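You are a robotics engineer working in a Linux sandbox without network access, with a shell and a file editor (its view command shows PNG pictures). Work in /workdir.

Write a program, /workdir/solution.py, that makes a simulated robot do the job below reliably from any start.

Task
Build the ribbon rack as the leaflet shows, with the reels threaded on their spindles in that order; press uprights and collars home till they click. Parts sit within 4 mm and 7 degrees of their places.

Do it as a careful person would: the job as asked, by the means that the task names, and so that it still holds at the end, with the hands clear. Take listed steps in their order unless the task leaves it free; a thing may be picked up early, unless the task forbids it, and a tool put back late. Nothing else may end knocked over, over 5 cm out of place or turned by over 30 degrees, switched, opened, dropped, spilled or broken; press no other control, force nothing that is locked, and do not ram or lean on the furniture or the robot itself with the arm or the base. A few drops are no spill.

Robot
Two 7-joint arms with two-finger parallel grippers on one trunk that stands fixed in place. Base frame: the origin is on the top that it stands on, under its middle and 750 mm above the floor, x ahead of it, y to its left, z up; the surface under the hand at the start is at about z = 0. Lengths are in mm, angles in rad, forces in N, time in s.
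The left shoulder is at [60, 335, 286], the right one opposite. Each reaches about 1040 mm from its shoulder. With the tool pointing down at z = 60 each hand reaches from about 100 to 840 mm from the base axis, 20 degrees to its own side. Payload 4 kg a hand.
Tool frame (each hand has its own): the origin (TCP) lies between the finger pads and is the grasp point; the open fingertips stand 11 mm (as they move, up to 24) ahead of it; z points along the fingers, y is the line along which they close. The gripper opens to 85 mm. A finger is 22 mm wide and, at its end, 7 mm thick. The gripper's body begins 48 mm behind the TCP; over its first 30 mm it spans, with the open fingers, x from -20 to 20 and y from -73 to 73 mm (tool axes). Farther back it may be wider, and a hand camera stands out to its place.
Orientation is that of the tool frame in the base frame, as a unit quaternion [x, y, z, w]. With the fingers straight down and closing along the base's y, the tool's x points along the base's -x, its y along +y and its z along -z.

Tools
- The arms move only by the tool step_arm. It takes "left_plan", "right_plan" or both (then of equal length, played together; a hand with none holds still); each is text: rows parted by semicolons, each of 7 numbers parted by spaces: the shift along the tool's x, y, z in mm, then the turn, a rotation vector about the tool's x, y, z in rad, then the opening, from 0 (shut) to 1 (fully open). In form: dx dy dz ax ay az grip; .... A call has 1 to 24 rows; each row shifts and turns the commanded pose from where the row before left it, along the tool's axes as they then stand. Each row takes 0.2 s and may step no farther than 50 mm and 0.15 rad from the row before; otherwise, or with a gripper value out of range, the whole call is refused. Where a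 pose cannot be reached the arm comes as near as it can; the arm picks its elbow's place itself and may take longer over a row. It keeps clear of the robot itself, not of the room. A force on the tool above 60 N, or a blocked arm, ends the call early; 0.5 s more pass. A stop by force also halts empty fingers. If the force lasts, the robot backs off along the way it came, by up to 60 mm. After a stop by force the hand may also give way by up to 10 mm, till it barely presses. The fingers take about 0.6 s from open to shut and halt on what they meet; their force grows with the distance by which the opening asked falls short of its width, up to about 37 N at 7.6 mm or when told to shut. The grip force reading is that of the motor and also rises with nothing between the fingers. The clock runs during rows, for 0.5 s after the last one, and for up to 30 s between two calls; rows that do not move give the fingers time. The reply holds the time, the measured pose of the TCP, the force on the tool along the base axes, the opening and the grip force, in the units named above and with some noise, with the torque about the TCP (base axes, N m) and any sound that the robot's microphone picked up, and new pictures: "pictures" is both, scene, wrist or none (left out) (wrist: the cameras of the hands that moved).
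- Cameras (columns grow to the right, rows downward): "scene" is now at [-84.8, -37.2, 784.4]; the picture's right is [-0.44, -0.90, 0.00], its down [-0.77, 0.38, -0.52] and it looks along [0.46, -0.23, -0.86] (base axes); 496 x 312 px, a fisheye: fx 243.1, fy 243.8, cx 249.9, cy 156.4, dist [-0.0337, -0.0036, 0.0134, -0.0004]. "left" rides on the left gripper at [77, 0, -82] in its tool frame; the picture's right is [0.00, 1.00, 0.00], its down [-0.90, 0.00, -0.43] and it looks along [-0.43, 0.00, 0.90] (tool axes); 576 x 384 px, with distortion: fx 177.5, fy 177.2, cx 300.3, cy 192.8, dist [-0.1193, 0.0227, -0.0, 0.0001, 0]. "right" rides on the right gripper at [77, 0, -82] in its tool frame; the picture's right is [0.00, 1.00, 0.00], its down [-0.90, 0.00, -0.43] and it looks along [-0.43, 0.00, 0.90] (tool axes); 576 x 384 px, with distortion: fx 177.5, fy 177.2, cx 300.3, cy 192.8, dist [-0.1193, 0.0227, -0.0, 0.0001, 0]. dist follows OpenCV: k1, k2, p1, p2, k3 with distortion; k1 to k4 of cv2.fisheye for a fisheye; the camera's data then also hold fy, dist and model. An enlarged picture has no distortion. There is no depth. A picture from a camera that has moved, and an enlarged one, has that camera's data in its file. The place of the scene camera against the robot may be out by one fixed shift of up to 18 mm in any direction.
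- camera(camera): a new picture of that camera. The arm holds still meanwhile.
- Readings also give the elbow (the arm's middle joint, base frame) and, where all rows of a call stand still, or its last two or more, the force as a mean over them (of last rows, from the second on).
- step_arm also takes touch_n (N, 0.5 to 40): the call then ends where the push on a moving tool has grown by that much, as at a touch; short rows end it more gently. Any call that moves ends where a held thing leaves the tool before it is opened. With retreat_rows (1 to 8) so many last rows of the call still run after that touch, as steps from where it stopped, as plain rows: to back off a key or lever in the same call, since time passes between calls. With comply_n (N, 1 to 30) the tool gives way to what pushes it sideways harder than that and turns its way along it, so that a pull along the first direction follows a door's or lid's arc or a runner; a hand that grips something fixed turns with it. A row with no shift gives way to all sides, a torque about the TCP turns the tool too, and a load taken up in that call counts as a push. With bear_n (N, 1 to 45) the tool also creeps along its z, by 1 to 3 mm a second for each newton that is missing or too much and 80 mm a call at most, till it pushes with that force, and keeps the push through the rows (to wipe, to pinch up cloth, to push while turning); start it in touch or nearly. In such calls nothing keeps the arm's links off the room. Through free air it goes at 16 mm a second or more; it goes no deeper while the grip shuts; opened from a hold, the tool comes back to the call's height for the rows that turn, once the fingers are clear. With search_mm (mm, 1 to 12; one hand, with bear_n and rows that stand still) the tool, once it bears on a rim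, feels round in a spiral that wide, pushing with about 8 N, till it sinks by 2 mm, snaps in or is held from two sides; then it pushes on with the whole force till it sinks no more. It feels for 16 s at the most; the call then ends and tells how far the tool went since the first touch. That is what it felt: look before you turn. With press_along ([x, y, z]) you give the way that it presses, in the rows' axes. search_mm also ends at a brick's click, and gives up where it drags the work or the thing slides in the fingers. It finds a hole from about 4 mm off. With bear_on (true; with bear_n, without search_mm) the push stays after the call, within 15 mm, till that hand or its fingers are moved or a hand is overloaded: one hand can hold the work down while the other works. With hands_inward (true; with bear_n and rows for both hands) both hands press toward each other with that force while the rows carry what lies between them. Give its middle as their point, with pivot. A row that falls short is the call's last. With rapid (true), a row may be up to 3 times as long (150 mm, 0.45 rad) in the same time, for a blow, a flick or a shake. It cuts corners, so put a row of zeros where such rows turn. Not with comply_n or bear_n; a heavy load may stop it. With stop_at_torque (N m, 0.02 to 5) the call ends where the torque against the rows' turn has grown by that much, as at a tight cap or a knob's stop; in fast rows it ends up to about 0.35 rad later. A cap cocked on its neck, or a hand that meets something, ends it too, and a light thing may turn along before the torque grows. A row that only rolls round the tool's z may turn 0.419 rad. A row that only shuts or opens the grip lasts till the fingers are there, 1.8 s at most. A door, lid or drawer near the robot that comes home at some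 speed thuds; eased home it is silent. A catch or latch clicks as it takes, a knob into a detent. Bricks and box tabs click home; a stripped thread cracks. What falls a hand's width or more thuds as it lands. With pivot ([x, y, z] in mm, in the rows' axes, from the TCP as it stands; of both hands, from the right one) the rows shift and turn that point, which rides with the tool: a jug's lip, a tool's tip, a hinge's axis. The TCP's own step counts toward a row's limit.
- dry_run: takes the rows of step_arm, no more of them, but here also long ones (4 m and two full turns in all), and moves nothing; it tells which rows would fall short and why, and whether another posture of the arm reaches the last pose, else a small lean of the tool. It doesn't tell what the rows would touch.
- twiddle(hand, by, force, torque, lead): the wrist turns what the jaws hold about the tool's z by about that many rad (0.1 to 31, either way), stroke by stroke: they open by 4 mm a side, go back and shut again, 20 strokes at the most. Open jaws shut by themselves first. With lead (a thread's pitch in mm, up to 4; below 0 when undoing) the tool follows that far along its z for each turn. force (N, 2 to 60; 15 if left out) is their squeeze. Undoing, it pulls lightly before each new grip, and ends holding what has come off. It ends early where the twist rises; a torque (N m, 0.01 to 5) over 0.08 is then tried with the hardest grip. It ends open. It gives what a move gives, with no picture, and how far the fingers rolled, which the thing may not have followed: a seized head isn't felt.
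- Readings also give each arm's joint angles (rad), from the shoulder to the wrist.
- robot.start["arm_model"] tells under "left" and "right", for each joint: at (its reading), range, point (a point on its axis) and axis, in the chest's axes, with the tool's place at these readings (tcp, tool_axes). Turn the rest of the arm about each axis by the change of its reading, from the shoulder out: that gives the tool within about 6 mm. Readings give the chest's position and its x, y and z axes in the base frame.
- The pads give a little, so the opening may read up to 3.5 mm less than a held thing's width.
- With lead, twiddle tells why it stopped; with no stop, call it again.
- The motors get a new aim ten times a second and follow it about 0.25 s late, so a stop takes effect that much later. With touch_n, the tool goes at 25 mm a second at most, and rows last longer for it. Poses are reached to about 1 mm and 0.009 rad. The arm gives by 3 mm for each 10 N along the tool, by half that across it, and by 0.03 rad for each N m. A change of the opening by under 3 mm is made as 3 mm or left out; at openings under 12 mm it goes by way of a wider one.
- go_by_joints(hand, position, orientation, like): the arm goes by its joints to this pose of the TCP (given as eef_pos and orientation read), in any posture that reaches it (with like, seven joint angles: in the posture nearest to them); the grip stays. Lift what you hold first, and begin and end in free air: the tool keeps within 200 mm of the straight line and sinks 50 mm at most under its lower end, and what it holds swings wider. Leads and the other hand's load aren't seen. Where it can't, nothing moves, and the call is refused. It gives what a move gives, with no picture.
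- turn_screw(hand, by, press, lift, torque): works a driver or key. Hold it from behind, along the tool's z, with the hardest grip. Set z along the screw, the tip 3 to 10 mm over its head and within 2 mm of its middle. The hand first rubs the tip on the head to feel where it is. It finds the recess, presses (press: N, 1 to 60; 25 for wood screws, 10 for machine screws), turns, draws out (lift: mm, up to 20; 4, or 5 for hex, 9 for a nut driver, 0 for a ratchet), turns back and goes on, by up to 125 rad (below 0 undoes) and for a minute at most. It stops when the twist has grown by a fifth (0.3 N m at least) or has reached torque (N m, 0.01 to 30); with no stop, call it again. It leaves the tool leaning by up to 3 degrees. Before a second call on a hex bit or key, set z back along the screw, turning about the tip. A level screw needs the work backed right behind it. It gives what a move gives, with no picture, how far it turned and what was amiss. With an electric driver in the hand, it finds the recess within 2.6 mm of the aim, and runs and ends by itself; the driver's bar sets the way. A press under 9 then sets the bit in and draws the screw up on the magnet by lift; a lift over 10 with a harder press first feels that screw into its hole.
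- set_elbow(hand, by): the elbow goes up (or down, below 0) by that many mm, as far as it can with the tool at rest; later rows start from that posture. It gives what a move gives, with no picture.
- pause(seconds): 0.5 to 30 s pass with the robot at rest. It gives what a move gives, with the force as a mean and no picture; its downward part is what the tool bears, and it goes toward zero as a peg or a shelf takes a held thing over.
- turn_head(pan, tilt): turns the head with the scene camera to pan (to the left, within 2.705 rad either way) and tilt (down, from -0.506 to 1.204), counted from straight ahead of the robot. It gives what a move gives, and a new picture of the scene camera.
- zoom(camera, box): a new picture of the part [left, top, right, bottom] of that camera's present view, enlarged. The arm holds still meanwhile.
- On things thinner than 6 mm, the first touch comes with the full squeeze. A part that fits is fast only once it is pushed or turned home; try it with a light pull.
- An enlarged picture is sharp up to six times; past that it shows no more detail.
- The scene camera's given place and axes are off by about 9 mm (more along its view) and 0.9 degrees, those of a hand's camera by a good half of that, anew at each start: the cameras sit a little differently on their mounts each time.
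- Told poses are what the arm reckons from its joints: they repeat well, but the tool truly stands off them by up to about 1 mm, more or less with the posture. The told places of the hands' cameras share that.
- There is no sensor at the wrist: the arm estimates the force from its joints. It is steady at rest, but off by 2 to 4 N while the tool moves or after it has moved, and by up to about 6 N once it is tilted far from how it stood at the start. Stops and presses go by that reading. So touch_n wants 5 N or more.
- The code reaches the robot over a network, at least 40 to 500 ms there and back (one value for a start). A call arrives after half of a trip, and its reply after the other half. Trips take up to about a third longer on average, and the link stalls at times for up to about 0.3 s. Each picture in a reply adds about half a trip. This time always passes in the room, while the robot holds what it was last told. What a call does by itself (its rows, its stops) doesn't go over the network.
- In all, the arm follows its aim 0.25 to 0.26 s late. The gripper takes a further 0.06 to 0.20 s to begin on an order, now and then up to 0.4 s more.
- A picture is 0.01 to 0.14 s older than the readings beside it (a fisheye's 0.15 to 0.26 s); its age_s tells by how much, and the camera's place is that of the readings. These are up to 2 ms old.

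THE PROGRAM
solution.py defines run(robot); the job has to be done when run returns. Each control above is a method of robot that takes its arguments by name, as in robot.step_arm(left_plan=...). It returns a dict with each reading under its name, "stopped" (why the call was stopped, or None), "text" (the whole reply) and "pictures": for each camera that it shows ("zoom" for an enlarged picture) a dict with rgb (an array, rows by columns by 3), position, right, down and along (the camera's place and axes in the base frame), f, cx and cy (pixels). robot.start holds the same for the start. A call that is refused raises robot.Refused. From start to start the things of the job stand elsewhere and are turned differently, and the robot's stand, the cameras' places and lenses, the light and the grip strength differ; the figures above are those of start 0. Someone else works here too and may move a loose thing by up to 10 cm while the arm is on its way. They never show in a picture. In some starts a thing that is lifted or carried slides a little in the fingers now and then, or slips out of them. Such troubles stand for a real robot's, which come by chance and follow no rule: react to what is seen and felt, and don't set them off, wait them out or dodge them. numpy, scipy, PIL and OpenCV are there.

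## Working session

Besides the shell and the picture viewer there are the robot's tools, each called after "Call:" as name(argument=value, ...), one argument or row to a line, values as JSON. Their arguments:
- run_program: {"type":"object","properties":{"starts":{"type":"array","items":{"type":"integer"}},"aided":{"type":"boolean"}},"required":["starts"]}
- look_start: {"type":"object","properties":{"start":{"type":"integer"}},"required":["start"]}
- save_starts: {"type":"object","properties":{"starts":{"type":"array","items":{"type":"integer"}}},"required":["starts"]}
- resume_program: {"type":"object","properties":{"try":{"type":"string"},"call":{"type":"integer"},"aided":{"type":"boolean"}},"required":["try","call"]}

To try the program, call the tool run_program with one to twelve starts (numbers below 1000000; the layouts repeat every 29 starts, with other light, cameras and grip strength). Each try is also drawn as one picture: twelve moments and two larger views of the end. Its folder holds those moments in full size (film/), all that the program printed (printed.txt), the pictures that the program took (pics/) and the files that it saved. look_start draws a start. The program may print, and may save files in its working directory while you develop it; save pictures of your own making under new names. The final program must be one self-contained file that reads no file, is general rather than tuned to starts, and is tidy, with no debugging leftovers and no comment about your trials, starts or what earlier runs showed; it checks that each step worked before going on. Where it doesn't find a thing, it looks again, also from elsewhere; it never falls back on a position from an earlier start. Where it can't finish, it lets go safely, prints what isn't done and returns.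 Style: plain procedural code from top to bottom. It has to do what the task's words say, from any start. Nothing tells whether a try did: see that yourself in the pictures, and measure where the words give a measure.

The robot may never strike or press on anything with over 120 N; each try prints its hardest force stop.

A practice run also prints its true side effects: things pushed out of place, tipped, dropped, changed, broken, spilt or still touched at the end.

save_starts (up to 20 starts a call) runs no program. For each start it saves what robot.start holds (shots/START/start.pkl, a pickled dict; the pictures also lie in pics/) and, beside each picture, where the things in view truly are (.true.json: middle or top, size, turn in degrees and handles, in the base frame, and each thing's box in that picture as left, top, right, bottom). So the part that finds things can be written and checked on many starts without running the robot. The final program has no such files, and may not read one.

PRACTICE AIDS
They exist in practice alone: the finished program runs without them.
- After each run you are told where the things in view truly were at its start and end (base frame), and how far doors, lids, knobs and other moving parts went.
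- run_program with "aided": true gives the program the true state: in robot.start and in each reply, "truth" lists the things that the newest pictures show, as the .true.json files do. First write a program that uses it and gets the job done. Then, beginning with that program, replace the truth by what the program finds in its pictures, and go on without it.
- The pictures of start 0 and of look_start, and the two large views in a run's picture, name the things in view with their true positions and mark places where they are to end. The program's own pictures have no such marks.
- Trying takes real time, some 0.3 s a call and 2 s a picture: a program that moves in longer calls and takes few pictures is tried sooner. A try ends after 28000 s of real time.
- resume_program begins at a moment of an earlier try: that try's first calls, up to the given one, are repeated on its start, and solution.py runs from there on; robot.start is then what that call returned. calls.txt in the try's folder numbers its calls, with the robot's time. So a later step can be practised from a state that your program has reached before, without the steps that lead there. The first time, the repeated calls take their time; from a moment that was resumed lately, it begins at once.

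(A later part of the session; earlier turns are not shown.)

```bash
cd /workdir/src; cat c_vision.py d_look.py
```

```text
# ---------------------------------------------------------------- pictures and model fitting

def camera_of(picture):
    axes = Rotation.from_matrix(np.array([picture['right'], picture['down'], picture['along']]).T).as_matrix()
    return pose(picture['position'], axes)


def eye_pose(view):
    return view['told'] @ HANDS[view['hand']]['correction']


def pixels(view, points):
    local = placed(inverse(eye_pose(view)), points)
    return local[..., :2] / np.maximum(local[..., 2:], 1) * view['f'] + view['centre']


def snap(hand, points, margin=12.0):
    """An enlarged picture of these points from where the hand stands."""
    state = HANDS[hand]
    lens = state['lens']
    local = placed(inverse(tool_pose(hand) @ state['mount'] @ state['correction']), np.reshape(points, (-1, 3)))
    depth = np.maximum(local[:, 2:], 20)
    rays = np.clip(np.vstack([(local[:, :2] - margin) / depth, (local[:, :2] + margin) / depth]), (-1.7, -1.2), (1.7, 1.2))
    low, high = rays.min(0), rays.max(0)
    corners = np.array([low, high, (low[0], high[1]), (high[0], low[1])])
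    r2 = (corners ** 2).sum(1, keepdims=True)
    spots = corners * (1 + lens['dist'][0] * r2 + lens['dist'][1] * r2 ** 2) * lens['f'] + (lens['cx'], lens['cy'])
    size = np.array(lens['rgb'].shape[1::-1])
    first = np.clip(spots.min(0), 0, size - 40)
    last = np.clip(spots.max(0), first + 40, size)
    picture = STATE['robot'].zoom(camera=hand, box=[int(v) for v in (*first, *np.ceil(last))])['pictures']['zoom']
    return view_of(hand, picture, tool_pose(hand), float(reading(hand, 'gripper_width')))


def view_of(hand, picture, tool, opening):
    rgb = np.asarray(picture['rgb'], np.float32)
    return {'hand': hand, 'rgb': cv2.GaussianBlur(rgb, (0, 0), 0.8), 'told': camera_of(picture), 'f': picture['f'],
            'centre': np.array([picture['cx'], picture['cy']]), 'tool': tool, 'opening': round(float(opening))}


def outline_of(part):
    """Corners of the box round a part."""
    return placed(part['pose'], block(*np.c_[part['shape']['low'], part['shape']['high']].ravel()))


def sample(image, spots):
    flat = spots.reshape(-1, 2).astype(np.float32)
    rows = -(-len(flat) // 1024)
    grid = np.resize(flat, (rows, 1024, 2))
    values = cv2.remap(image, grid, None, cv2.INTER_LINEAR, borderMode=cv2.BORDER_REPLICATE)
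    return values.reshape(rows * 1024, -1)[:len(flat)].reshape(*spots.shape[:-1], -1)


def in_sight(view, points, but=None):
    """Which points lie in the picture and are hidden neither by the hand nor by a known part."""
    eye, spots = eye_pose(view)[:3, 3], pixels(view, points)
    seen = ((spots > 4) & (spots < np.array(view['rgb'].shape[1::-1]) - 5)).all(1)
    blockers = [(fingers_shape(view['opening']), view['tool'], 1.5)]
    blockers += [(part['shape'], part['pose'], -0.3) for part in PARTS.values() if part['name'] != but]
    for shape, frame, grow in blockers:
        if seen.any():
            seen[seen] = ~hidden_by(shape, frame, points[seen], eye, grow)
    return seen


@lru_cache(maxsize=None)
def fingers_shape(opening):
    return make_shape(hand_shape(opening)['pieces'][:8], spacing=0)


def edges_from(eye, shape, frame):
    """Edge samples of the shape, in its own axes, that face the eye."""
    local = placed(inverse(frame), eye)
    edges = [shape['edges']]
    for radius, z0, z1 in shape['rods']:
        if np.hypot(*local[:2]) > 1.5 * radius:
            half = np.arccos(radius / np.hypot(*local[:2]))
            for bearing in np.arctan2(local[1], local[0]) + np.array([-half, half]):
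                x, y = radius * np.cos(bearing), radius * np.sin(bearing)
                edges.append(line((x, y, z0), (x, y, z1), 3.0))
    edges = np.vstack(edges)
    across = np.linalg.norm(np.cross(unit(local - edges[:, :3]), edges[:, 3:]), axis=1) > 0.25
    return edges[across & ~hidden_by(shape, frame, placed(frame, edges[:, :3]), eye, -0.7)]


def edges_in(view, part, frame):
    """Edge samples of the part, in its own axes, that the view would show with the part at this pose."""
    edges = edges_from(eye_pose(view)[:3, 3], part['shape'], frame)
    return edges[in_sight(view, placed(frame, edges[:, :3]), part['name'])]


def edge_offsets(view, points, directions, reach):
    """For each edge sample: its pixel, its normal, how far along that the picture has an edge, and how clear that is."""
    spots = pixels(view, points)
    along = unit(pixels(view, points + 0.1 * directions) - spots)
    normal = along[:, ::-1] * (-1, 1)
    steps = np.arange(-reach - 1.5, reach + 1.6, 0.5)
    probes = (spots[:, None, None] + steps[:, None, None] * normal[:, None, None]
              + np.arange(-2, 3)[:, None] * along[:, None, None])
    profile = sample(view['rgb'], probes).mean(2)
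    slope = np.linalg.norm(profile[:, 2:] - profile[:, :-2], axis=2) * 11 / np.sqrt(profile.mean((1, 2))[:, None] + 8)
    before, here, after, steps = slope[:, :-2], slope[:, 1:-1], slope[:, 2:], steps[2:-2]
    merit = np.where((here >= before) & (here > after), np.sqrt(here) * np.exp(-(steps / reach) ** 2), 0)
    best = np.arange(len(points)), merit.argmax(1)
    offset = steps[best[1]] + 0.25 * (before[best] - after[best]) / (before[best] - 2 * here[best] + after[best] - 1e-9)
    clear = np.where(merit[best] > 0, np.clip((here[best] - 2) / 8, 0, 1), 0)
    return spots, normal, np.where(clear > 0, offset, 0), clear


def edge_terms(view, part, frame, edges, reach):
    """For each edge sample: its offset (px), weight, slope against a small move of the part, and clearness."""
    eye = eye_pose(view)
    points = placed(frame, edges[:, :3])
    local = placed(inverse(eye), points)
    reach = float(np.clip(reach * view['f'] / np.median(local[:, 2]), 2.0, 24.0))
    _, normal, offset, clear = edge_offsets(view, points, edges[:, 3:] @ frame[:3, :3].T, reach)
    slope = view['f'] / local[:, 2:] * np.c_[normal, -(normal * local[:, :2]).sum(1) / local[:, 2]] @ eye[:3, :3].T
    weight = clear / (1 + (offset / (0.35 * reach)) ** 2) ** 2
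    return offset, weight, np.c_[slope, np.cross(points - frame[:3, 3], slope)], clear


def nudged(frame, move):
    return pose(frame[:3, 3] + move[:3], turn(move[3:]) @ frame[:3, :3])


def move_between(start, end):
    return np.r_[end[:3, 3] - start[:3, 3], turn_of(end[:3, :3] @ start[:3, :3].T)]


def freedom(shift, degrees, axes=np.eye(3), pivot=(0, 0, 0)):
    """How firmly a fit holds to its first guess: the spread along and about these axes, at a pivot off the origin."""
    spread = np.r_[np.broadcast_to(shift, 3), np.radians(np.broadcast_to(degrees, 3))]
    lever = np.eye(6)
    lever[:3, 3:] = np.cross(np.eye(3), pivot).T
    scaled = np.kron(np.eye(2), axes.T) @ lever / spread[:, None]
    return scaled.T @ scaled


def fit(part, views, firm, reach=4.0, guess=None):
    """Fits the part's edges to the views. Returns its pose and the share of its edges that the pictures bear out."""
    guess = part['pose'] if guess is None else guess
    frame, shown, slack = guess, [], 1.1 if part['kind'] in ROLLS else 0.5
    for i, now in enumerate(np.r_[np.geomspace(reach, slack + 0.1, 7), slack + 0.1]):
        if i % 3 == 0:
            shown = [(view, edges_in(view, part, frame)) for view in views]
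            shown = [(view, edges) for view, edges in shown if len(edges) > 7]
        normal = firm.copy()
        pull = -firm @ move_between(guess, frame)
        agreed = []
        for view, edges in shown:
            offset, weight, slope, clear = edge_terms(view, part, frame, edges, now)
            weight = weight * 0.5 * min(1.0, 0.8 / now)
            normal += slope.T @ (slope * weight[:, None])
            pull += slope.T @ (offset * weight)
            allowed = np.maximum(1.2, slack * np.linalg.norm(slope[:, :3], axis=1))
            agreed.append(np.minimum(1, 2 * clear) / (1 + np.abs(offset / allowed) ** 4))
        if not agreed:
            return guess, 0.0
        frame = nudged(frame, np.linalg.solve(normal, pull))
    return frame, float(np.concatenate(agreed).mean())


def edge_field(image, blur):
    """For each pixel the doubled direction of its colour edge, up to 1 long, smeared over blur pixels."""
    soft = np.sqrt(image + 8) * 22
    dx, dy = cv2.Sobel(soft, cv2.CV_32F, 1, 0) / 8, cv2.Sobel(soft, cv2.CV_32F, 0, 1) / 8
    xx, yy, xy = (dx * dx).sum(2), (dy * dy).sum(2), (dx * dy).sum(2)
    field = np.dstack([xx - yy, 2 * xy]) / (xx + yy + 40)[..., None]
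    return cv2.GaussianBlur(field, (0, 0), blur)


def across_doubled(along):
    """What the edge field holds on edges that run along these directions."""
    return np.stack([along[..., 1] ** 2 - along[..., 0] ** 2, -2 * along[..., 0] * along[..., 1]], -1)


def distinct(part, frames, count, apart):
    """The first so many of these poses of the part that lie this far apart."""
    marks, chosen = (part['shape']['low'], part['shape']['high']), []
    for frame in frames:
        if len(chosen) < count and all(np.abs(placed(frame, marks) - placed(other, marks)).max() > apart for other in chosen):
            chosen.append(frame)
    return chosen


def best_guesses(part, views, guesses, blur=1.5, count=3, apart=4.0):
    """Of many poses close to the part's, the few whose edges agree best with the views."""
    guesses = np.reshape(guesses, (-1, 4, 4))
    score = np.zeros(len(guesses))
    for view in views:
        edges = edges_in(view, part, part['pose'])
        if len(edges) < 8:
            continue
        edges = edges[::-(-len(edges) // 150)]
        scale = view['f'] / np.linalg.norm(placed(part['pose'], edges[:, :3].mean(0)) - eye_pose(view)[:3, 3])
        field = edge_field(view['rgb'], max(1.0, blur * scale))
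        points = edges[:, :3] @ guesses[:, :3, :3].transpose(0, 2, 1) + guesses[:, None, :3, 3]
        spots = pixels(view, points)
        along = unit(pixels(view, points + 0.1 * edges[:, 3:] @ guesses[:, :3, :3].transpose(0, 2, 1)) - spots)
        score += (sample(field, spots) * across_doubled(along)).sum(2).mean(1)
    return distinct(part, guesses[np.argsort(-score)[:400]], count, apart)


def best_fit(part, views, firm, guesses, reach=3.0):
    return max((fit(part, views, firm, reach, guess) for guess in guesses), key=lambda found: found[1])


def near(frame, reach=8.0, step=2.0, yaws=(0,), heights=(0,)):
    """The pose, shifted and turned about the vertical in small steps."""
    steps = np.arange(-reach, reach + 0.1, step)
    turned = [nudged(frame, np.radians([0, 0, 0, 0, 0, yaw])) for yaw in yaws]
    return [shifted(each, (x, y, z)) for each in turned for x in steps for y in steps for z in heights]


def line_of_sight(view, part):
    """The step towards the camera that raises the part by 1 mm."""
    ray = eye_pose(view)[:3, 3] - placed(part['pose'], middle_of(part['shape']))
    return ray / ray[2]


def look_alikes(part, ray):
    """Poses of a loose part that differ in height, slant or end for end, and look much the same along the ray."""
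    middle, leans = pose(middle_of(part['shape'])), np.linspace(-0.6, 0.6, 11)
    frame = part['pose'] @ middle
    if abs(frame[2, 2]) < 0.7:
        flips = (pose(), spun(X, 180)) if part['kind'] in ('spindle', *ROLLS) else (pose(),)
        turned = [pointed(each, each[:3, 2] + lean * ray) @ flip for each in near(frame, 0, 1, range(-6, 7, 3))
                  for lean in np.linspace(-0.18, 0.18, 7) for flip in flips]
        leaned = [each @ pose((0, 0, z)) for each in turned for z in range(-36, 37, 3)]
    else:
        top = pose(part['shape']['high'] * Z)
        leaned = [pointed(frame @ top, (x, y, 1)) @ inverse(pivot) for x in leans for y in leans for pivot in (top, pose())]
    slides = np.array([pose(up * ray) for up in range(-8, 25, 4)])
    return (slides[:, None] @ np.array(leaned) @ inverse(middle)).reshape(-1, 4, 4)


def above_ground(part, frames):
    """At which of these poses the part's core lies clear of the table and of the large things."""
    shape = part['shape']
    core = middle_of(shape) + np.linspace(-0.4, 0.4, 9)[:, None] * (shape['high'] - shape['low']) * Z
    points = (core @ frames[:, :3, :3].transpose(0, 2, 1) + frames[:, None, :3, 3]).reshape(-1, 3)
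    clear = points[:, 2] > -1
    for other in PARTS.values():
        if other['kind'] in ('tray', 'mat', 'base', 'rack'):
            clear &= distances_to(other, points) > -1
    return clear.reshape(len(frames), -1).all(1)


def fit_loose(part, views, ray):
    """Fits a part whose height and slant are hardly known. Returns its pose and the share borne out."""
    guesses, fits = look_alikes(part, ray), [(part['pose'], 0.0)]
    for rough in best_guesses(part, views, guesses[above_ground(part, guesses)], 1.5, 8, 4):
        for guess in best_guesses(part, views, near(rough, 3, 1.5, (-1, 0, 1), (-3, 0, 3)), 0.8, 1):
            fits.append(fit(part, views, freedom(6, 6), 3.0, guess))
    return max(fits, key=lambda found: found[1] * above_ground(part, found[0][None])[0])


def fit_camera(hand, part, views):
    """Fits the camera's true place on the hand, and the pose of a part on the table. Returns whether the views agree."""
    guess, sightings = part['pose'], []
    for view in views:
        guesses = best_guesses(part, [view], near(guess, 18, 2, (-1.5, 0, 1.5), (-12, -8, -4, 0, 4, 8, 12)), count=6, apart=3)
        frame, share = best_fit(part, [view], freedom(20, 3), guesses)
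        if share > 0.8:
            sightings.append((view['told'], inverse(eye_pose(view)) @ frame))
    if len(sightings) < 4:
        return False

    def misfit(move):
        frame, correction = nudged(guess, move[:6]), nudged(np.eye(4), move[6:])
        errors = [move_between(frame, told @ correction @ seen) / np.repeat((0.4, 0.005), 3) for told, seen in sightings]
        return np.concatenate(errors + [move / (30, 30, 0.1, 1e-4, 1e-4, 1, 4, 4, 4, 0.006, 0.006, 0.006)])

    best = least_squares(misfit, np.zeros(12), loss='soft_l1', x_scale='jac')
    part['pose'], HANDS[hand]['correction'] = nudged(guess, best.x[:6]), nudged(np.eye(4), best.x[6:])
    return np.sqrt(np.mean(best.fun ** 2)) < 2
# ---------------------------------------------------------------- looking

def lookout(point, distance, yaw, slant=0.0, pitch=0.0):
    """The tool's pose at which the camera sees the point at this distance, slant degrees towards the fingers."""
    frame, slant = downward(yaw, pitch), np.radians(slant)
    return shifted(frame, point - placed(frame, (77 - distance * np.sin(slant), 0, distance * np.cos(slant) - 82)))


def snap_part(hand, part, margin=14.0):
    """An enlarged picture of as much of the part as the hand's camera can see from where it stands."""
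    state = HANDS[hand]
    wide = dict(view_of(hand, state['lens'], tool_pose(hand), reading(hand, 'gripper_width')), told=tool_pose(hand) @ state['mount'])
    edges = edges_in(wide, part, part['pose'])
    return snap(hand, placed(part['pose'], edges[:, :3]) if len(edges) > 20 else outline_of(part), margin)


def calibrate(hand):
    """Looks at the base from all round to learn how the camera truly sits on the hand."""
    base, side = PARTS['base'], 1 if hand == 'left' else -1
    middle, views = placed(base['pose'], (0, 0, BASE_TOP)), []
    for yaw, distance, slant in ((0, 330, 8), (0, 215, 8), (90, 235, 8), (180, 215, 8), (180, 330, 8), (250, 280, 8),
                                 (135, 290, 0), (45, 290, 0), (90, 350, 0), (215, 350, 0)):
        goal = lookout(middle, distance, side * yaw, slant)
        if clearance([goal], 85) > 18 and travel(hand, goal):
            views.append(snap(hand, outline_of(base), 14))
            if len(views) >= 6 and fit_camera(hand, base, views):
                return
    if not fit_camera(hand, base, views):
        raise Trouble(f'the {hand} camera does not see the base well')


def heights_of(part, frame):
    """How high each point of the part's skin lies above the large things; a step close beside it does not count."""
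    skin = placed(frame, part['shape']['skin'])
    return skin[:, 2] - np.min([ground_under(skin + (x, y, 0)) for x, y in ((2, 0), (-2, 0), (0, 2), (0, -2))], 0)


def resting(part, frame, ray):
    """The pose at which the part would rest on the large things, found by tilting it and sliding it along the ray."""
    for _ in range(3):
        skin = placed(frame, part['shape']['skin'])
        middle = skin.mean(0)
        ways = np.array([unit(frame[:3, 2] * (1, 1, 0))] if part['kind'] != 'upright' and abs(frame[2, 2]) < 0.7 else [X, Y])
        lifts = np.c_[np.ones(len(skin)), (skin - middle) @ ways.T]
        move = linprog(np.eye(len(ways) + 1)[0], -lifts, heights_of(part, frame), bounds=[(None, None)] + [(-0.1, 0.1)] * len(ways)).x
        frame = pose(middle + move[0] * ray, turn(np.cross(move[1:] @ ways, Z))) @ pose(-middle) @ frame
    return frame


def refit(part, views, reach=8.0):
    """Fits a resting part anew, close to where it is thought to be. Returns its pose and the share borne out."""
    kind, frame = part['kind'], part['pose']
    if not is_small(part):
        firm = freedom((20, 20, 0.5), (0.15, 0.15, 10))
        guesses = near(frame, reach, 2 + reach / 60, np.arange(-reach / 4, reach / 4 + 1, 2))
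    elif kind == 'upright' and part['on'] is not None:
        firm, guesses = freedom((10, 10, 1), (0.01, 0.01, 5)), near(frame, reach, yaws=(-2, 0, 2))
    elif part['on'] is PARTS['tray'] and kind != 'bar':
        firm, leans = freedom((0.2, 0.2, 0.01), 2), np.linspace(-0.05, 0.05, 11)
        guesses = [pointed(frame, (x, y, 1)) for x in leans for y in leans]
    else:
        firm, guesses = freedom((10, 10, 3), (4, 4, 5)), near(frame, reach, yaws=(-2, 0, 2), heights=(-4, 0, 4))
    frame, share = best_fit(part, views, firm, [frame] + best_guesses(part, views, guesses))
    if part['shape']['rods'] and kind != 'collar' and abs(frame[2, 2]) < 0.7:
        frame, share = best_fit(part, views, firm, [frame @ pose((0, 0, z)) for z in (0, -9, -6, -3, 3, 6, 9)], 2.0)
    if is_disc(part) or abs(frame[2, 2]) < 0.7:
        ray = np.mean([line_of_sight(view, part) for view in views], 0)
        rest = resting(part, frame, ray) if part['on'] is None else part['pose']
        rest, rest_share = fit(part, views, freedom((10, 10, 0.2), (0.15, 0.15, 5)), 3.0, rest)
        if rest_share > share - 0.1 and rest[2, 3] > frame[2, 3] - 12:
            return rest, rest_share
        if part['on'] is None:
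            frame = shifted(frame, max(0, -heights_of(part, frame).min()) * ray)
    return frame, share


def check_part(part, views):
    """Whether the views show the part about where it is thought to be; if so, its pose is put right.

    A part that is hard to see from here, but is found in its place time and again, needs less and less proof.
    """
    frame, share = refit(part, views)
    if share < GOOD_FIT - 0.1 * part['doubts']:
        part['doubts'] = min(3, part['doubts'] + 1)
        return False
    move_part(part, frame)
    part['doubts'] = 0
    return True


def check_held(hand):
    """Measures how the part lies in the fingers, in which it may have slid or swung. Returns whether that worked."""
    part, tool = HANDS[hand]['held'], tool_pose(hand)
    view = snap_part(hand, part, 10)
    pad = tool @ pose((0, 0, fingertip(grip_width(part)) - 10))
    across = unit(np.cross(Y, part['in_hand'][:3, 2]))
    square = {'upright': 0.01, 'spindle': 0.6, 'bar': 0.6}.get(part['kind'], 4)
    cocks = [spun(across, angle) for angle in (range(-9, 10, 3) if square > 1 else [0])]
    slips = np.array([pad @ pose((x, 0, z)) @ spun(Y, angle) for x in range(-10, 11, 2) for z in range(-6, 17, 2)
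                      for angle in range(-24, 25, 3)])[:, None] @ np.array(cocks) @ inverse(pad) @ part['pose']
    firm = freedom((4, 0.7, 4), (square, 5, square), tool[:3, :3], pad[:3, 3] - part['pose'][:3, 3])
    frame, share = best_fit(part, [view], firm, [part['pose']] + best_guesses(part, [view], slips, 1.0, 5, 3), 2.0)
    if share > GOOD_FIT - 0.1:
        part['pose'], part['in_hand'] = frame, inverse(tool) @ frame
    return share > GOOD_FIT - 0.1
```

```bash
cd /workdir/src; cat da_survey.py db_search.py
```

```text
# ---------------------------------------------------------------- finding things

def on_plane(view, spots, height):
    """Where the rays through these pixels meet the level plane at this height."""
    eye = eye_pose(view)
    rays = np.c_[(np.reshape(spots, (-1, 2)) - view['centre']) / view['f'], np.ones(np.size(spots) // 2)] @ eye[:3, :3].T
    return eye[:3, 3] + rays * (height - eye[2, 3]) / np.minimum(rays[:, 2:], -0.2)


def matches(view, shape, turns, height, scale, count, apart):
    """The best matches of the shape's outline from above, turned in each of these ways, at this height in the view."""
    rows, columns = view['rgb'].shape[:2]
    corners = on_plane(view, [(0, 0), (columns, 0), (0, rows), (columns, rows)], height)[:, :2]
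    low, high = np.maximum(corners.min(0), WORK_AREA[0]), np.minimum(corners.max(0), WORK_AREA[1])
    grid = np.stack(np.meshgrid(np.arange(low[0], high[0], scale), np.arange(low[1], high[1], scale), height), -1)[:, :, 0]
    few = grid[::4, ::4]
    seen = in_sight(view, few.reshape(-1, 3)).reshape(few.shape[:2]).astype(np.float32)
    field = edge_field(sample(view['rgb'], pixels(view, grid)), 1.0) * cv2.resize(seen, grid.shape[1::-1])[..., None]
    best, best_turn = np.full(grid.shape[:2], -1.0, np.float32), np.zeros(grid.shape[:2], int)
    for i, frame in enumerate(turns):
        edges = edges_from(1e4 * Z, shape, frame)
        spots = np.round(placed(frame, edges[:, :3])[:, :2] / scale).astype(int)
        along = unit(edges[:, 3:] @ frame[:2, :3].T)
        half = np.abs(spots).max(0)
        kernel = np.zeros((*(2 * half[::-1] + 1), 2), np.float32)
        np.add.at(kernel, tuple((spots + half).T[::-1]), across_doubled(along) / len(edges))
        score = sum(cv2.filter2D(field[..., k], -1, kernel[..., k], borderType=cv2.BORDER_CONSTANT) for k in (0, 1))
        best_turn[score > best] = i
        best = np.maximum(best, score)
    size = 2 * int(apart / scale) + 1
    peaks = np.argwhere(best >= cv2.dilate(best, np.ones((size, size))))
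    peaks = peaks[np.argsort(-best[tuple(peaks.T)])[:count]]
    return [(float(best[r, c]), shifted(turns[best_turn[r, c]], grid[r, c] * (1, 1, 0))) for r, c in peaks]


def find_flat(kind, views, height, yaws, spins=(0,)):
    """Adds the best match for a large flat thing that lies apart from the known ones. Returns the view that shows it."""
    found = [(0.55, None, None)]
    for view in views:
        for _, frame in matches(view, shape_of(kind), [spun(Z, yaw) for yaw in yaws], height, 3.0, 4, 30):
            for spin in spins if all(gap(frame, part['pose'])[0] > 150 for part in PARTS.values()) else ():
                part = new_part(kind, kind, frame @ spun(Z, spin))
                part['pose'], share = fit(part, [view], freedom((20, 20, 8), (1, 1, 5)), 6.0)
                seen = len(edges_in(view, part, part['pose'])) / len(part['shape']['edges'])
                found.append((share * seen ** 0.3, view, part['pose']))
    _, view, frame = max(found, key=lambda each: each[0])
    if view is not None:
        if kind == 'base':
            strips = [placed(frame, line((-70, y, BASE_TOP + 1), (70, y, BASE_TOP + 1))[:, :3]) for y in (-82, 82)]
            front, back = (np.median(sample(view['rgb'], pixels(view, strip)), axis=0) for strip in strips)
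            frame = frame if front[1] / front[0] > back[1] / back[0] else frame @ spun(Z, 180)
        add_part(kind, kind, pose(frame[:3, 3] * (1, 1, 0)) @ spun(Z, yaw_of(frame)))
    return view


def bench_axes():
    """Midway between tray and mat, with x from the tray to the mat."""
    tray, mat = PARTS['tray']['pose'][:3, 3], PARTS['mat']['pose'][:3, 3]
    return pose((tray + mat) / 2 * (1, 1, 0)) @ spun(Z, np.degrees(np.arctan2(mat[1] - tray[1], mat[0] - tray[0])))


def find_leaflet(views):
    """The leaflet's easel, where there is one, stands between the work and the robot."""
    bench, found = bench_axes(), []
    part = new_part('leaflet', 'leaflet', bench @ pose((0, 220, 0)))
    guesses = [bench @ pose((x, y, 0)) @ spun(Z, yaw)
               for x in range(-150, 151, 6) for y in range(160, 300, 4) for yaw in range(-12, 13, 2)]
    for view in views:
        found.append(best_fit(part, [view], freedom((20, 20, 5), (1, 1, 3)), best_guesses(part, [view], guesses, 4.0, 5, 12), 8.0))
    frame, share = max(found, key=lambda each: each[1])
    if share > 0.45:
        add_part('leaflet', 'leaflet', frame)


def look_down(spot, regions, height=HIGH, margin=0):
    """Pictures of regions (sets of points), taken from above the spot, with the hand at this height or higher."""
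    for height in np.arange(height, HIGH + 1, 30):
        goal = lookout(spot[:3, 3], (height + 82) / np.cos(np.radians(9)), yaw_of(spot) - 90, 9)
        stretch = {hand: np.linalg.norm(placed(goal, (0, 0, -309)) - STATE['shoulders'][hand]) for hand in HANDS}
        for hand in sorted(HANDS, key=lambda hand: abs(stretch[hand] - 560)):
            if stretch[hand] < 730 and clearance([goal], 85) > 20:
                park(other_hand(hand))
                if HANDS[hand]['grip'] < 1:
                    set_opening(hand, 85)
                if travel(hand, goal):
                    return [snap(hand, region, margin) for region in regions]
    return []


def tile(spot, y, width, depth):
    return placed(spot, block(-width / 2, width / 2, y - depth / 2, y + depth / 2, 10, 10))


def find_bench():
    """Finds base, tray, mat and leaflet, from more and more places. Returns the pictures."""
    views = []
    for spots in (((480, -230), (450, 130)), ((560, -80), (330, 60)), ((330, -300), (500, 330))):
        for x, y in spots:
            spot = pose((x, y, 0)) @ spun(Z, 90)
            views += look_down(spot, [tile(spot, 0, 800, 530)])
        for kind, height, most, spins in (('base', BASE_TOP, 180, (0, 180)), ('tray', MAT_TOP, 180, (0, 180)), ('mat', MAT_TOP, 90, (0,))):
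            if kind not in PARTS and find_flat(kind, views, height, range(0, most, 2), spins) is None:
                break
        else:
            find_leaflet(views)
            return views
    raise Trouble('base, tray and mat were not all found')


def look_round(again):
    """Pictures of the whole bench; each time again they are taken from other places."""
    x, y = ((0, 0), (70, 40), (-70, -40), (-20, 90))[again % 4]
    spots = [bench_axes() @ pose((along + x, y, 0)) for along in (-360, -160, 110, 300)]
    if gap(HANDS['left']['aim'], bench_axes())[0] < gap(HANDS['right']['aim'], bench_axes())[0]:
        spots.reverse()
    return [view for spot in spots for view in look_down(spot, [tile(spot, y, 430, 286) for y in (-110, 110)])]
def settled(part, ray):
    """The part's pose, slid along the line of sight till it rests on the table or on other parts."""
    skin = placed(part['pose'], part['shape']['skin'])

    def free(up):
        moves = [up * ray + (x, y, 0) for x in (0, -4, 4) for y in (0, -4, 4)]
        return skin[:, 2].min() + up > 0 and any(all(distance_to(other, skin + move) > 0 for other in PARTS.values() if other is not part) for move in moves)

    was_free = free(0)
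    for up in np.arange(0, 14, 0.5) * (-1 if was_free else 1):
        if free(up) != was_free:
            return shifted(part['pose'], up * ray)
    return part['pose']


def colour_of(view, part):
    """Hue, saturation and brightness."""
    middle = middle_of(part['shape'])
    points = placed(part['pose'], middle + 0.75 * (part['shape']['skin'] - middle))
    rgb = np.median(sample(view['rgb'], pixels(view, points)), axis=0)
    return cv2.cvtColor(np.float32([[rgb]]) / 255, cv2.COLOR_RGB2HSV)[0, 0]


def colour_gap(colour, kind):
    if kind not in COLOURS:
        return 0.0
    chroma = [saturation * np.exp(1j * np.radians(hue)) for hue, saturation, _ in (colour, COLOURS[kind])]
    return np.hypot(abs(chroma[0] - chroma[1]), 0.4 * (colour[2] - COLOURS[kind][2]))


def sightings(kind, views, on_side, height, count):
    """What may be loose parts of this kind, with their middles at about this height."""
    shape = shape_of(kind)
    sides = (90, -90) if kind == 'upright' else (90,)
    turns = [spun(Z, yaw) @ spun(Y, side) for side in sides for yaw in range(0, 360, 3)] if on_side else [pose()]
    turns = [each @ pose(-middle_of(shape)) for each in turns]
    top, scale = 0 if on_side else shape['high'][2], 2.5 if kind == 'upright' else 1.5
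    rough = [(score, shifted(frame, height * Z), view) for view in views
             for score, frame in matches(view, shape, turns, height + top, scale, count, 20)]
    taken = [placed(part['pose'], middle_of(part['shape'])) for part in PARTS.values() if part['on'] is None and is_small(part)]
    found = []
    for _, frame, view in sorted(rough, key=lambda each: -each[0]):
        middle = placed(frame, middle_of(shape))
        if len(found) < count and all(np.hypot(*(middle - other)[:2]) > 15 for other in taken):
            taken.append(middle)
            part = new_part('sighting', kind, frame)
            ray = line_of_sight(view, part)
            part['pose'], share = fit_loose(part, [view], ray)
            seen = len(edges_in(view, part, part['pose'])) / len(edges_from(eye_pose(view)[:3, 3], shape, part['pose']))
            found.append({'share': share * seen ** 0.2, 'colour': colour_of(view, part), 'ray': ray, 'rough': frame,
                          'part': part, 'view': view})
    return found


def look_closely(part, ray):
    """Fits a part to two close pictures from either side. Returns whether they bear out its shape and colour."""
    spot = pose(placed(part['pose'], middle_of(part['shape'])) * (1, 1, 0), bench_axes()[:3, :3])
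    views = [view for x, y in ((-80, 50), (80, 10)) for view in look_down(spot @ pose((x, y, 0)), [outline_of(part)], 200, 25)]
    if not views:
        return False
    part['pose'] = fit_loose(part, views, ray)[0]
    check_part(part, views)
    merits = [fit(part, [view], freedom(2, 0.5), 2.0)[1] - colour_gap(colour_of(view, part), part['kind']) for view in views]
    return np.mean(merits) > GOOD_FIT - 0.1


def search(kinds, views, on_side, height):
    """Looks for the lost parts of these kinds, which have about the same shape, and tells them apart by colour."""
    lost = [part for part in LOST.values() if part['kind'] in kinds]
    found = sightings(lost[0]['kind'], views, on_side, height, len(lost) + 5) if lost else []
    while lost and found:
        merit = np.array([[each['share'] - colour_gap(each['colour'], part['kind']) for each in found] for part in lost])
        i, j = np.unravel_index(merit.argmax(), merit.shape)
        part, sighting = lost[i], found.pop(j)
        if merit[i, j] < 0.4:
            break
        if part['kind'] in UPPER_REELS + LOWER_REELS and not on_side:
            top = sighting['part']['pose'] @ pose(sighting['part']['shape']['high'] * Z)
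            part['pose'] = top @ pose(-part['shape']['high'] * Z)
            part['pose'] = settled(part, sighting['ray'])
            sure = merit[i, j] > GOOD_FIT and check_part(part, [sighting['view']])
        else:
            part['pose'] = sighting['rough']
            sure = look_closely(part, sighting['ray'])
        if sure:
            find(lost.pop(i), settled(part, sighting['ray']), None)


def edge_volume(views, grid, directions):
    """For each direction and each point of the grid: how well the views bear out an edge there that no known part has."""
    volume = np.zeros((len(directions), *grid.shape[:-1]), np.float32)
    for view in views:
        spots, scale = pixels(view, grid), view['f'] / np.linalg.norm(eye_pose(view)[:3, 3] - grid.mean((0, 1, 2)))
        field = sample(np.pad(edge_field(view['rgb'], 1.5 * scale)[1:-1, 1:-1], ((1, 1), (1, 1), (0, 0))), spots)
        slopes = np.stack([pixels(view, grid + step) - spots for step in np.eye(3)], -1).astype(np.float32)
        for i, direction in enumerate(directions.astype(np.float32)):
            volume[i] += (field * across_doubled(unit(slopes @ direction))).sum(-1) / len(views)
    points = grid.reshape(-1, 3)
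    room = np.min([points[:, 2]] + [distances_to(part, points) for part in PARTS.values()], 0).reshape(grid.shape[:-1])
    return np.where(room < -6, np.float32(-0.3), maximum_filter(volume * (room > 3), (1, 2, 2, 2)))


def tumbled(part):
    """Turns about the part's middle that cover the ways in which it may lean or stand."""
    if part['kind'] == 'upright':
        turns = [spun(Z, yaw) @ spun(X, pitch) @ spun(Y, lean)
                 for yaw in range(0, 360, 8) for pitch in range(-16, 17, 8) for lean in range(-88, 89, 8)]
    else:
        turns = [spun(Z, yaw) @ spun(Y, lean) for yaw in range(0, 360, 6) for lean in range(0, 139, 6)]
    return [each @ pose(-middle_of(part['shape'])) for each in turns]


def fallen_guesses(part, views, spot, count):
    """The poses, with the part's middle within 130 mm of the spot, whose edges agree best with the views."""
    step, rim, size = 5.0, 20, (53, 53, 26)
    corner = np.r_[spot[:2] - 130, 0]
    grid = corner + step * (np.moveaxis(np.indices(np.add(size, 2 * rim)), 0, -1) - rim)
    directions = unit(np.array([way for way in product(range(-2, 3), repeat=3) if way > (0, 0, 0) and np.gcd.reduce(way) == 1]))
    volume, found = edge_volume(views, grid, directions), []
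    for frame in tumbled(part):
        edges = np.vstack([edges_from(eye_pose(view)[:3, 3] - spot, part['shape'], frame) for view in views])
        edges = edges[np.linspace(0, len(edges) - 1, 70).astype(int)]
        cells = np.round(placed(frame, edges[:, :3]) / step).astype(int) + rim
        ways = np.abs(edges[:, 3:] @ frame[:3, :3].T @ directions.T).argmax(1)
        score = np.zeros(size, np.float32)
        for way, (x, y, z) in zip(ways, cells):
            score += volume[way, x:x + size[0], y:y + size[1], z:z + size[2]]
        found.append((score.max(), shifted(frame, corner + step * np.array(np.unravel_index(score.argmax(), size)))))
    return distinct(part, [frame for _, frame in sorted(found, key=lambda each: -each[0])], count, 14)


def fit_fallen(part, views, spot):
    """Fits a part that may lean or stand anyhow near the spot. Returns its pose and the share borne out."""
    jolts = np.random.default_rng(0).normal(size=(2000, 6)) * (3, 3, 4, 0.05, 0.05, 0.05)
    middle, fits = pose(middle_of(part['shape'])), []
    for guess in fallen_guesses(part, views, spot, 12):
        guesses = [nudged(guess @ middle, jolt) @ inverse(middle) for jolt in jolts]
        frame, share = best_fit(part, views, freedom(6, 6), best_guesses(dict(part, pose=guess), views, guesses), 4.0)
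        seen = sum(len(edges_in(view, part, frame)) for view in views)
        whole = sum(len(edges_from(eye_pose(view)[:3, 3], part['shape'], frame)) for view in views)
        fits.append((frame, share * (seen / whole) ** 0.3))
    return max(fits, key=lambda found: found[1])


def is_shown(part, views, reach=8.0):
    """Whether the views that see most of the part bear it out; its pose is put right where it has clearly moved."""
    counts = [len(edges_in(view, part, part['pose'])) * view['f'] for view in views]
    for i in np.argsort(counts)[:-4:-1]:
        frame, share = refit(part, [views[i]], reach) if counts[i] > 0.4 * max(counts) else (None, 0)
        if share > GOOD_FIT and colour_gap(colour_of(views[i], dict(part, pose=frame)), part['kind']) < 0.3:
            corners = outline_of(part)
            if np.abs(outline_of(dict(part, pose=frame)) - corners)[:, :2].max() > 6:
                move_part(part, frame)
            return True
    return False


def take_stock():
    """Looks over the whole bench: which parts are still where they were, and where the others are."""
    views = look_round(STATE['rounds'])
    STATE['rounds'] += 1
    for part in list(PARTS.values()):
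        bare = not any(other['on'] is part for other in PARTS.values())
        if part['kind'] in ('base', 'rack', 'tray', 'mat') and not is_shown(part, views):
            is_shown(part, views, 110)
        elif is_small(part) and bare and part['on'] in (None, PARTS['tray']) and not is_shown(part, views):
            lose(part)
    for part in list(LOST.values()):
        for on, seat in part.pop('seats', ()):
            part.update(pose=on['pose'] @ seat, on=on)
            if is_shown(part, views) and gap(part['pose'], on['pose'] @ seat)[0] < 10:
                find(part, part['pose'], on)
                break
            part['on'] = None
    search(['upright'], views, True, 22)
    for roll in ROLLS:
        search([roll], views, True, 32)
    search(UPPER_REELS + LOWER_REELS, views, False, 18)
    for kind, on_side, height in (('spindle', True, 16), ('bar', True, 15), ('collar', False, 11)):
        search([kind], views, on_side, height)
```

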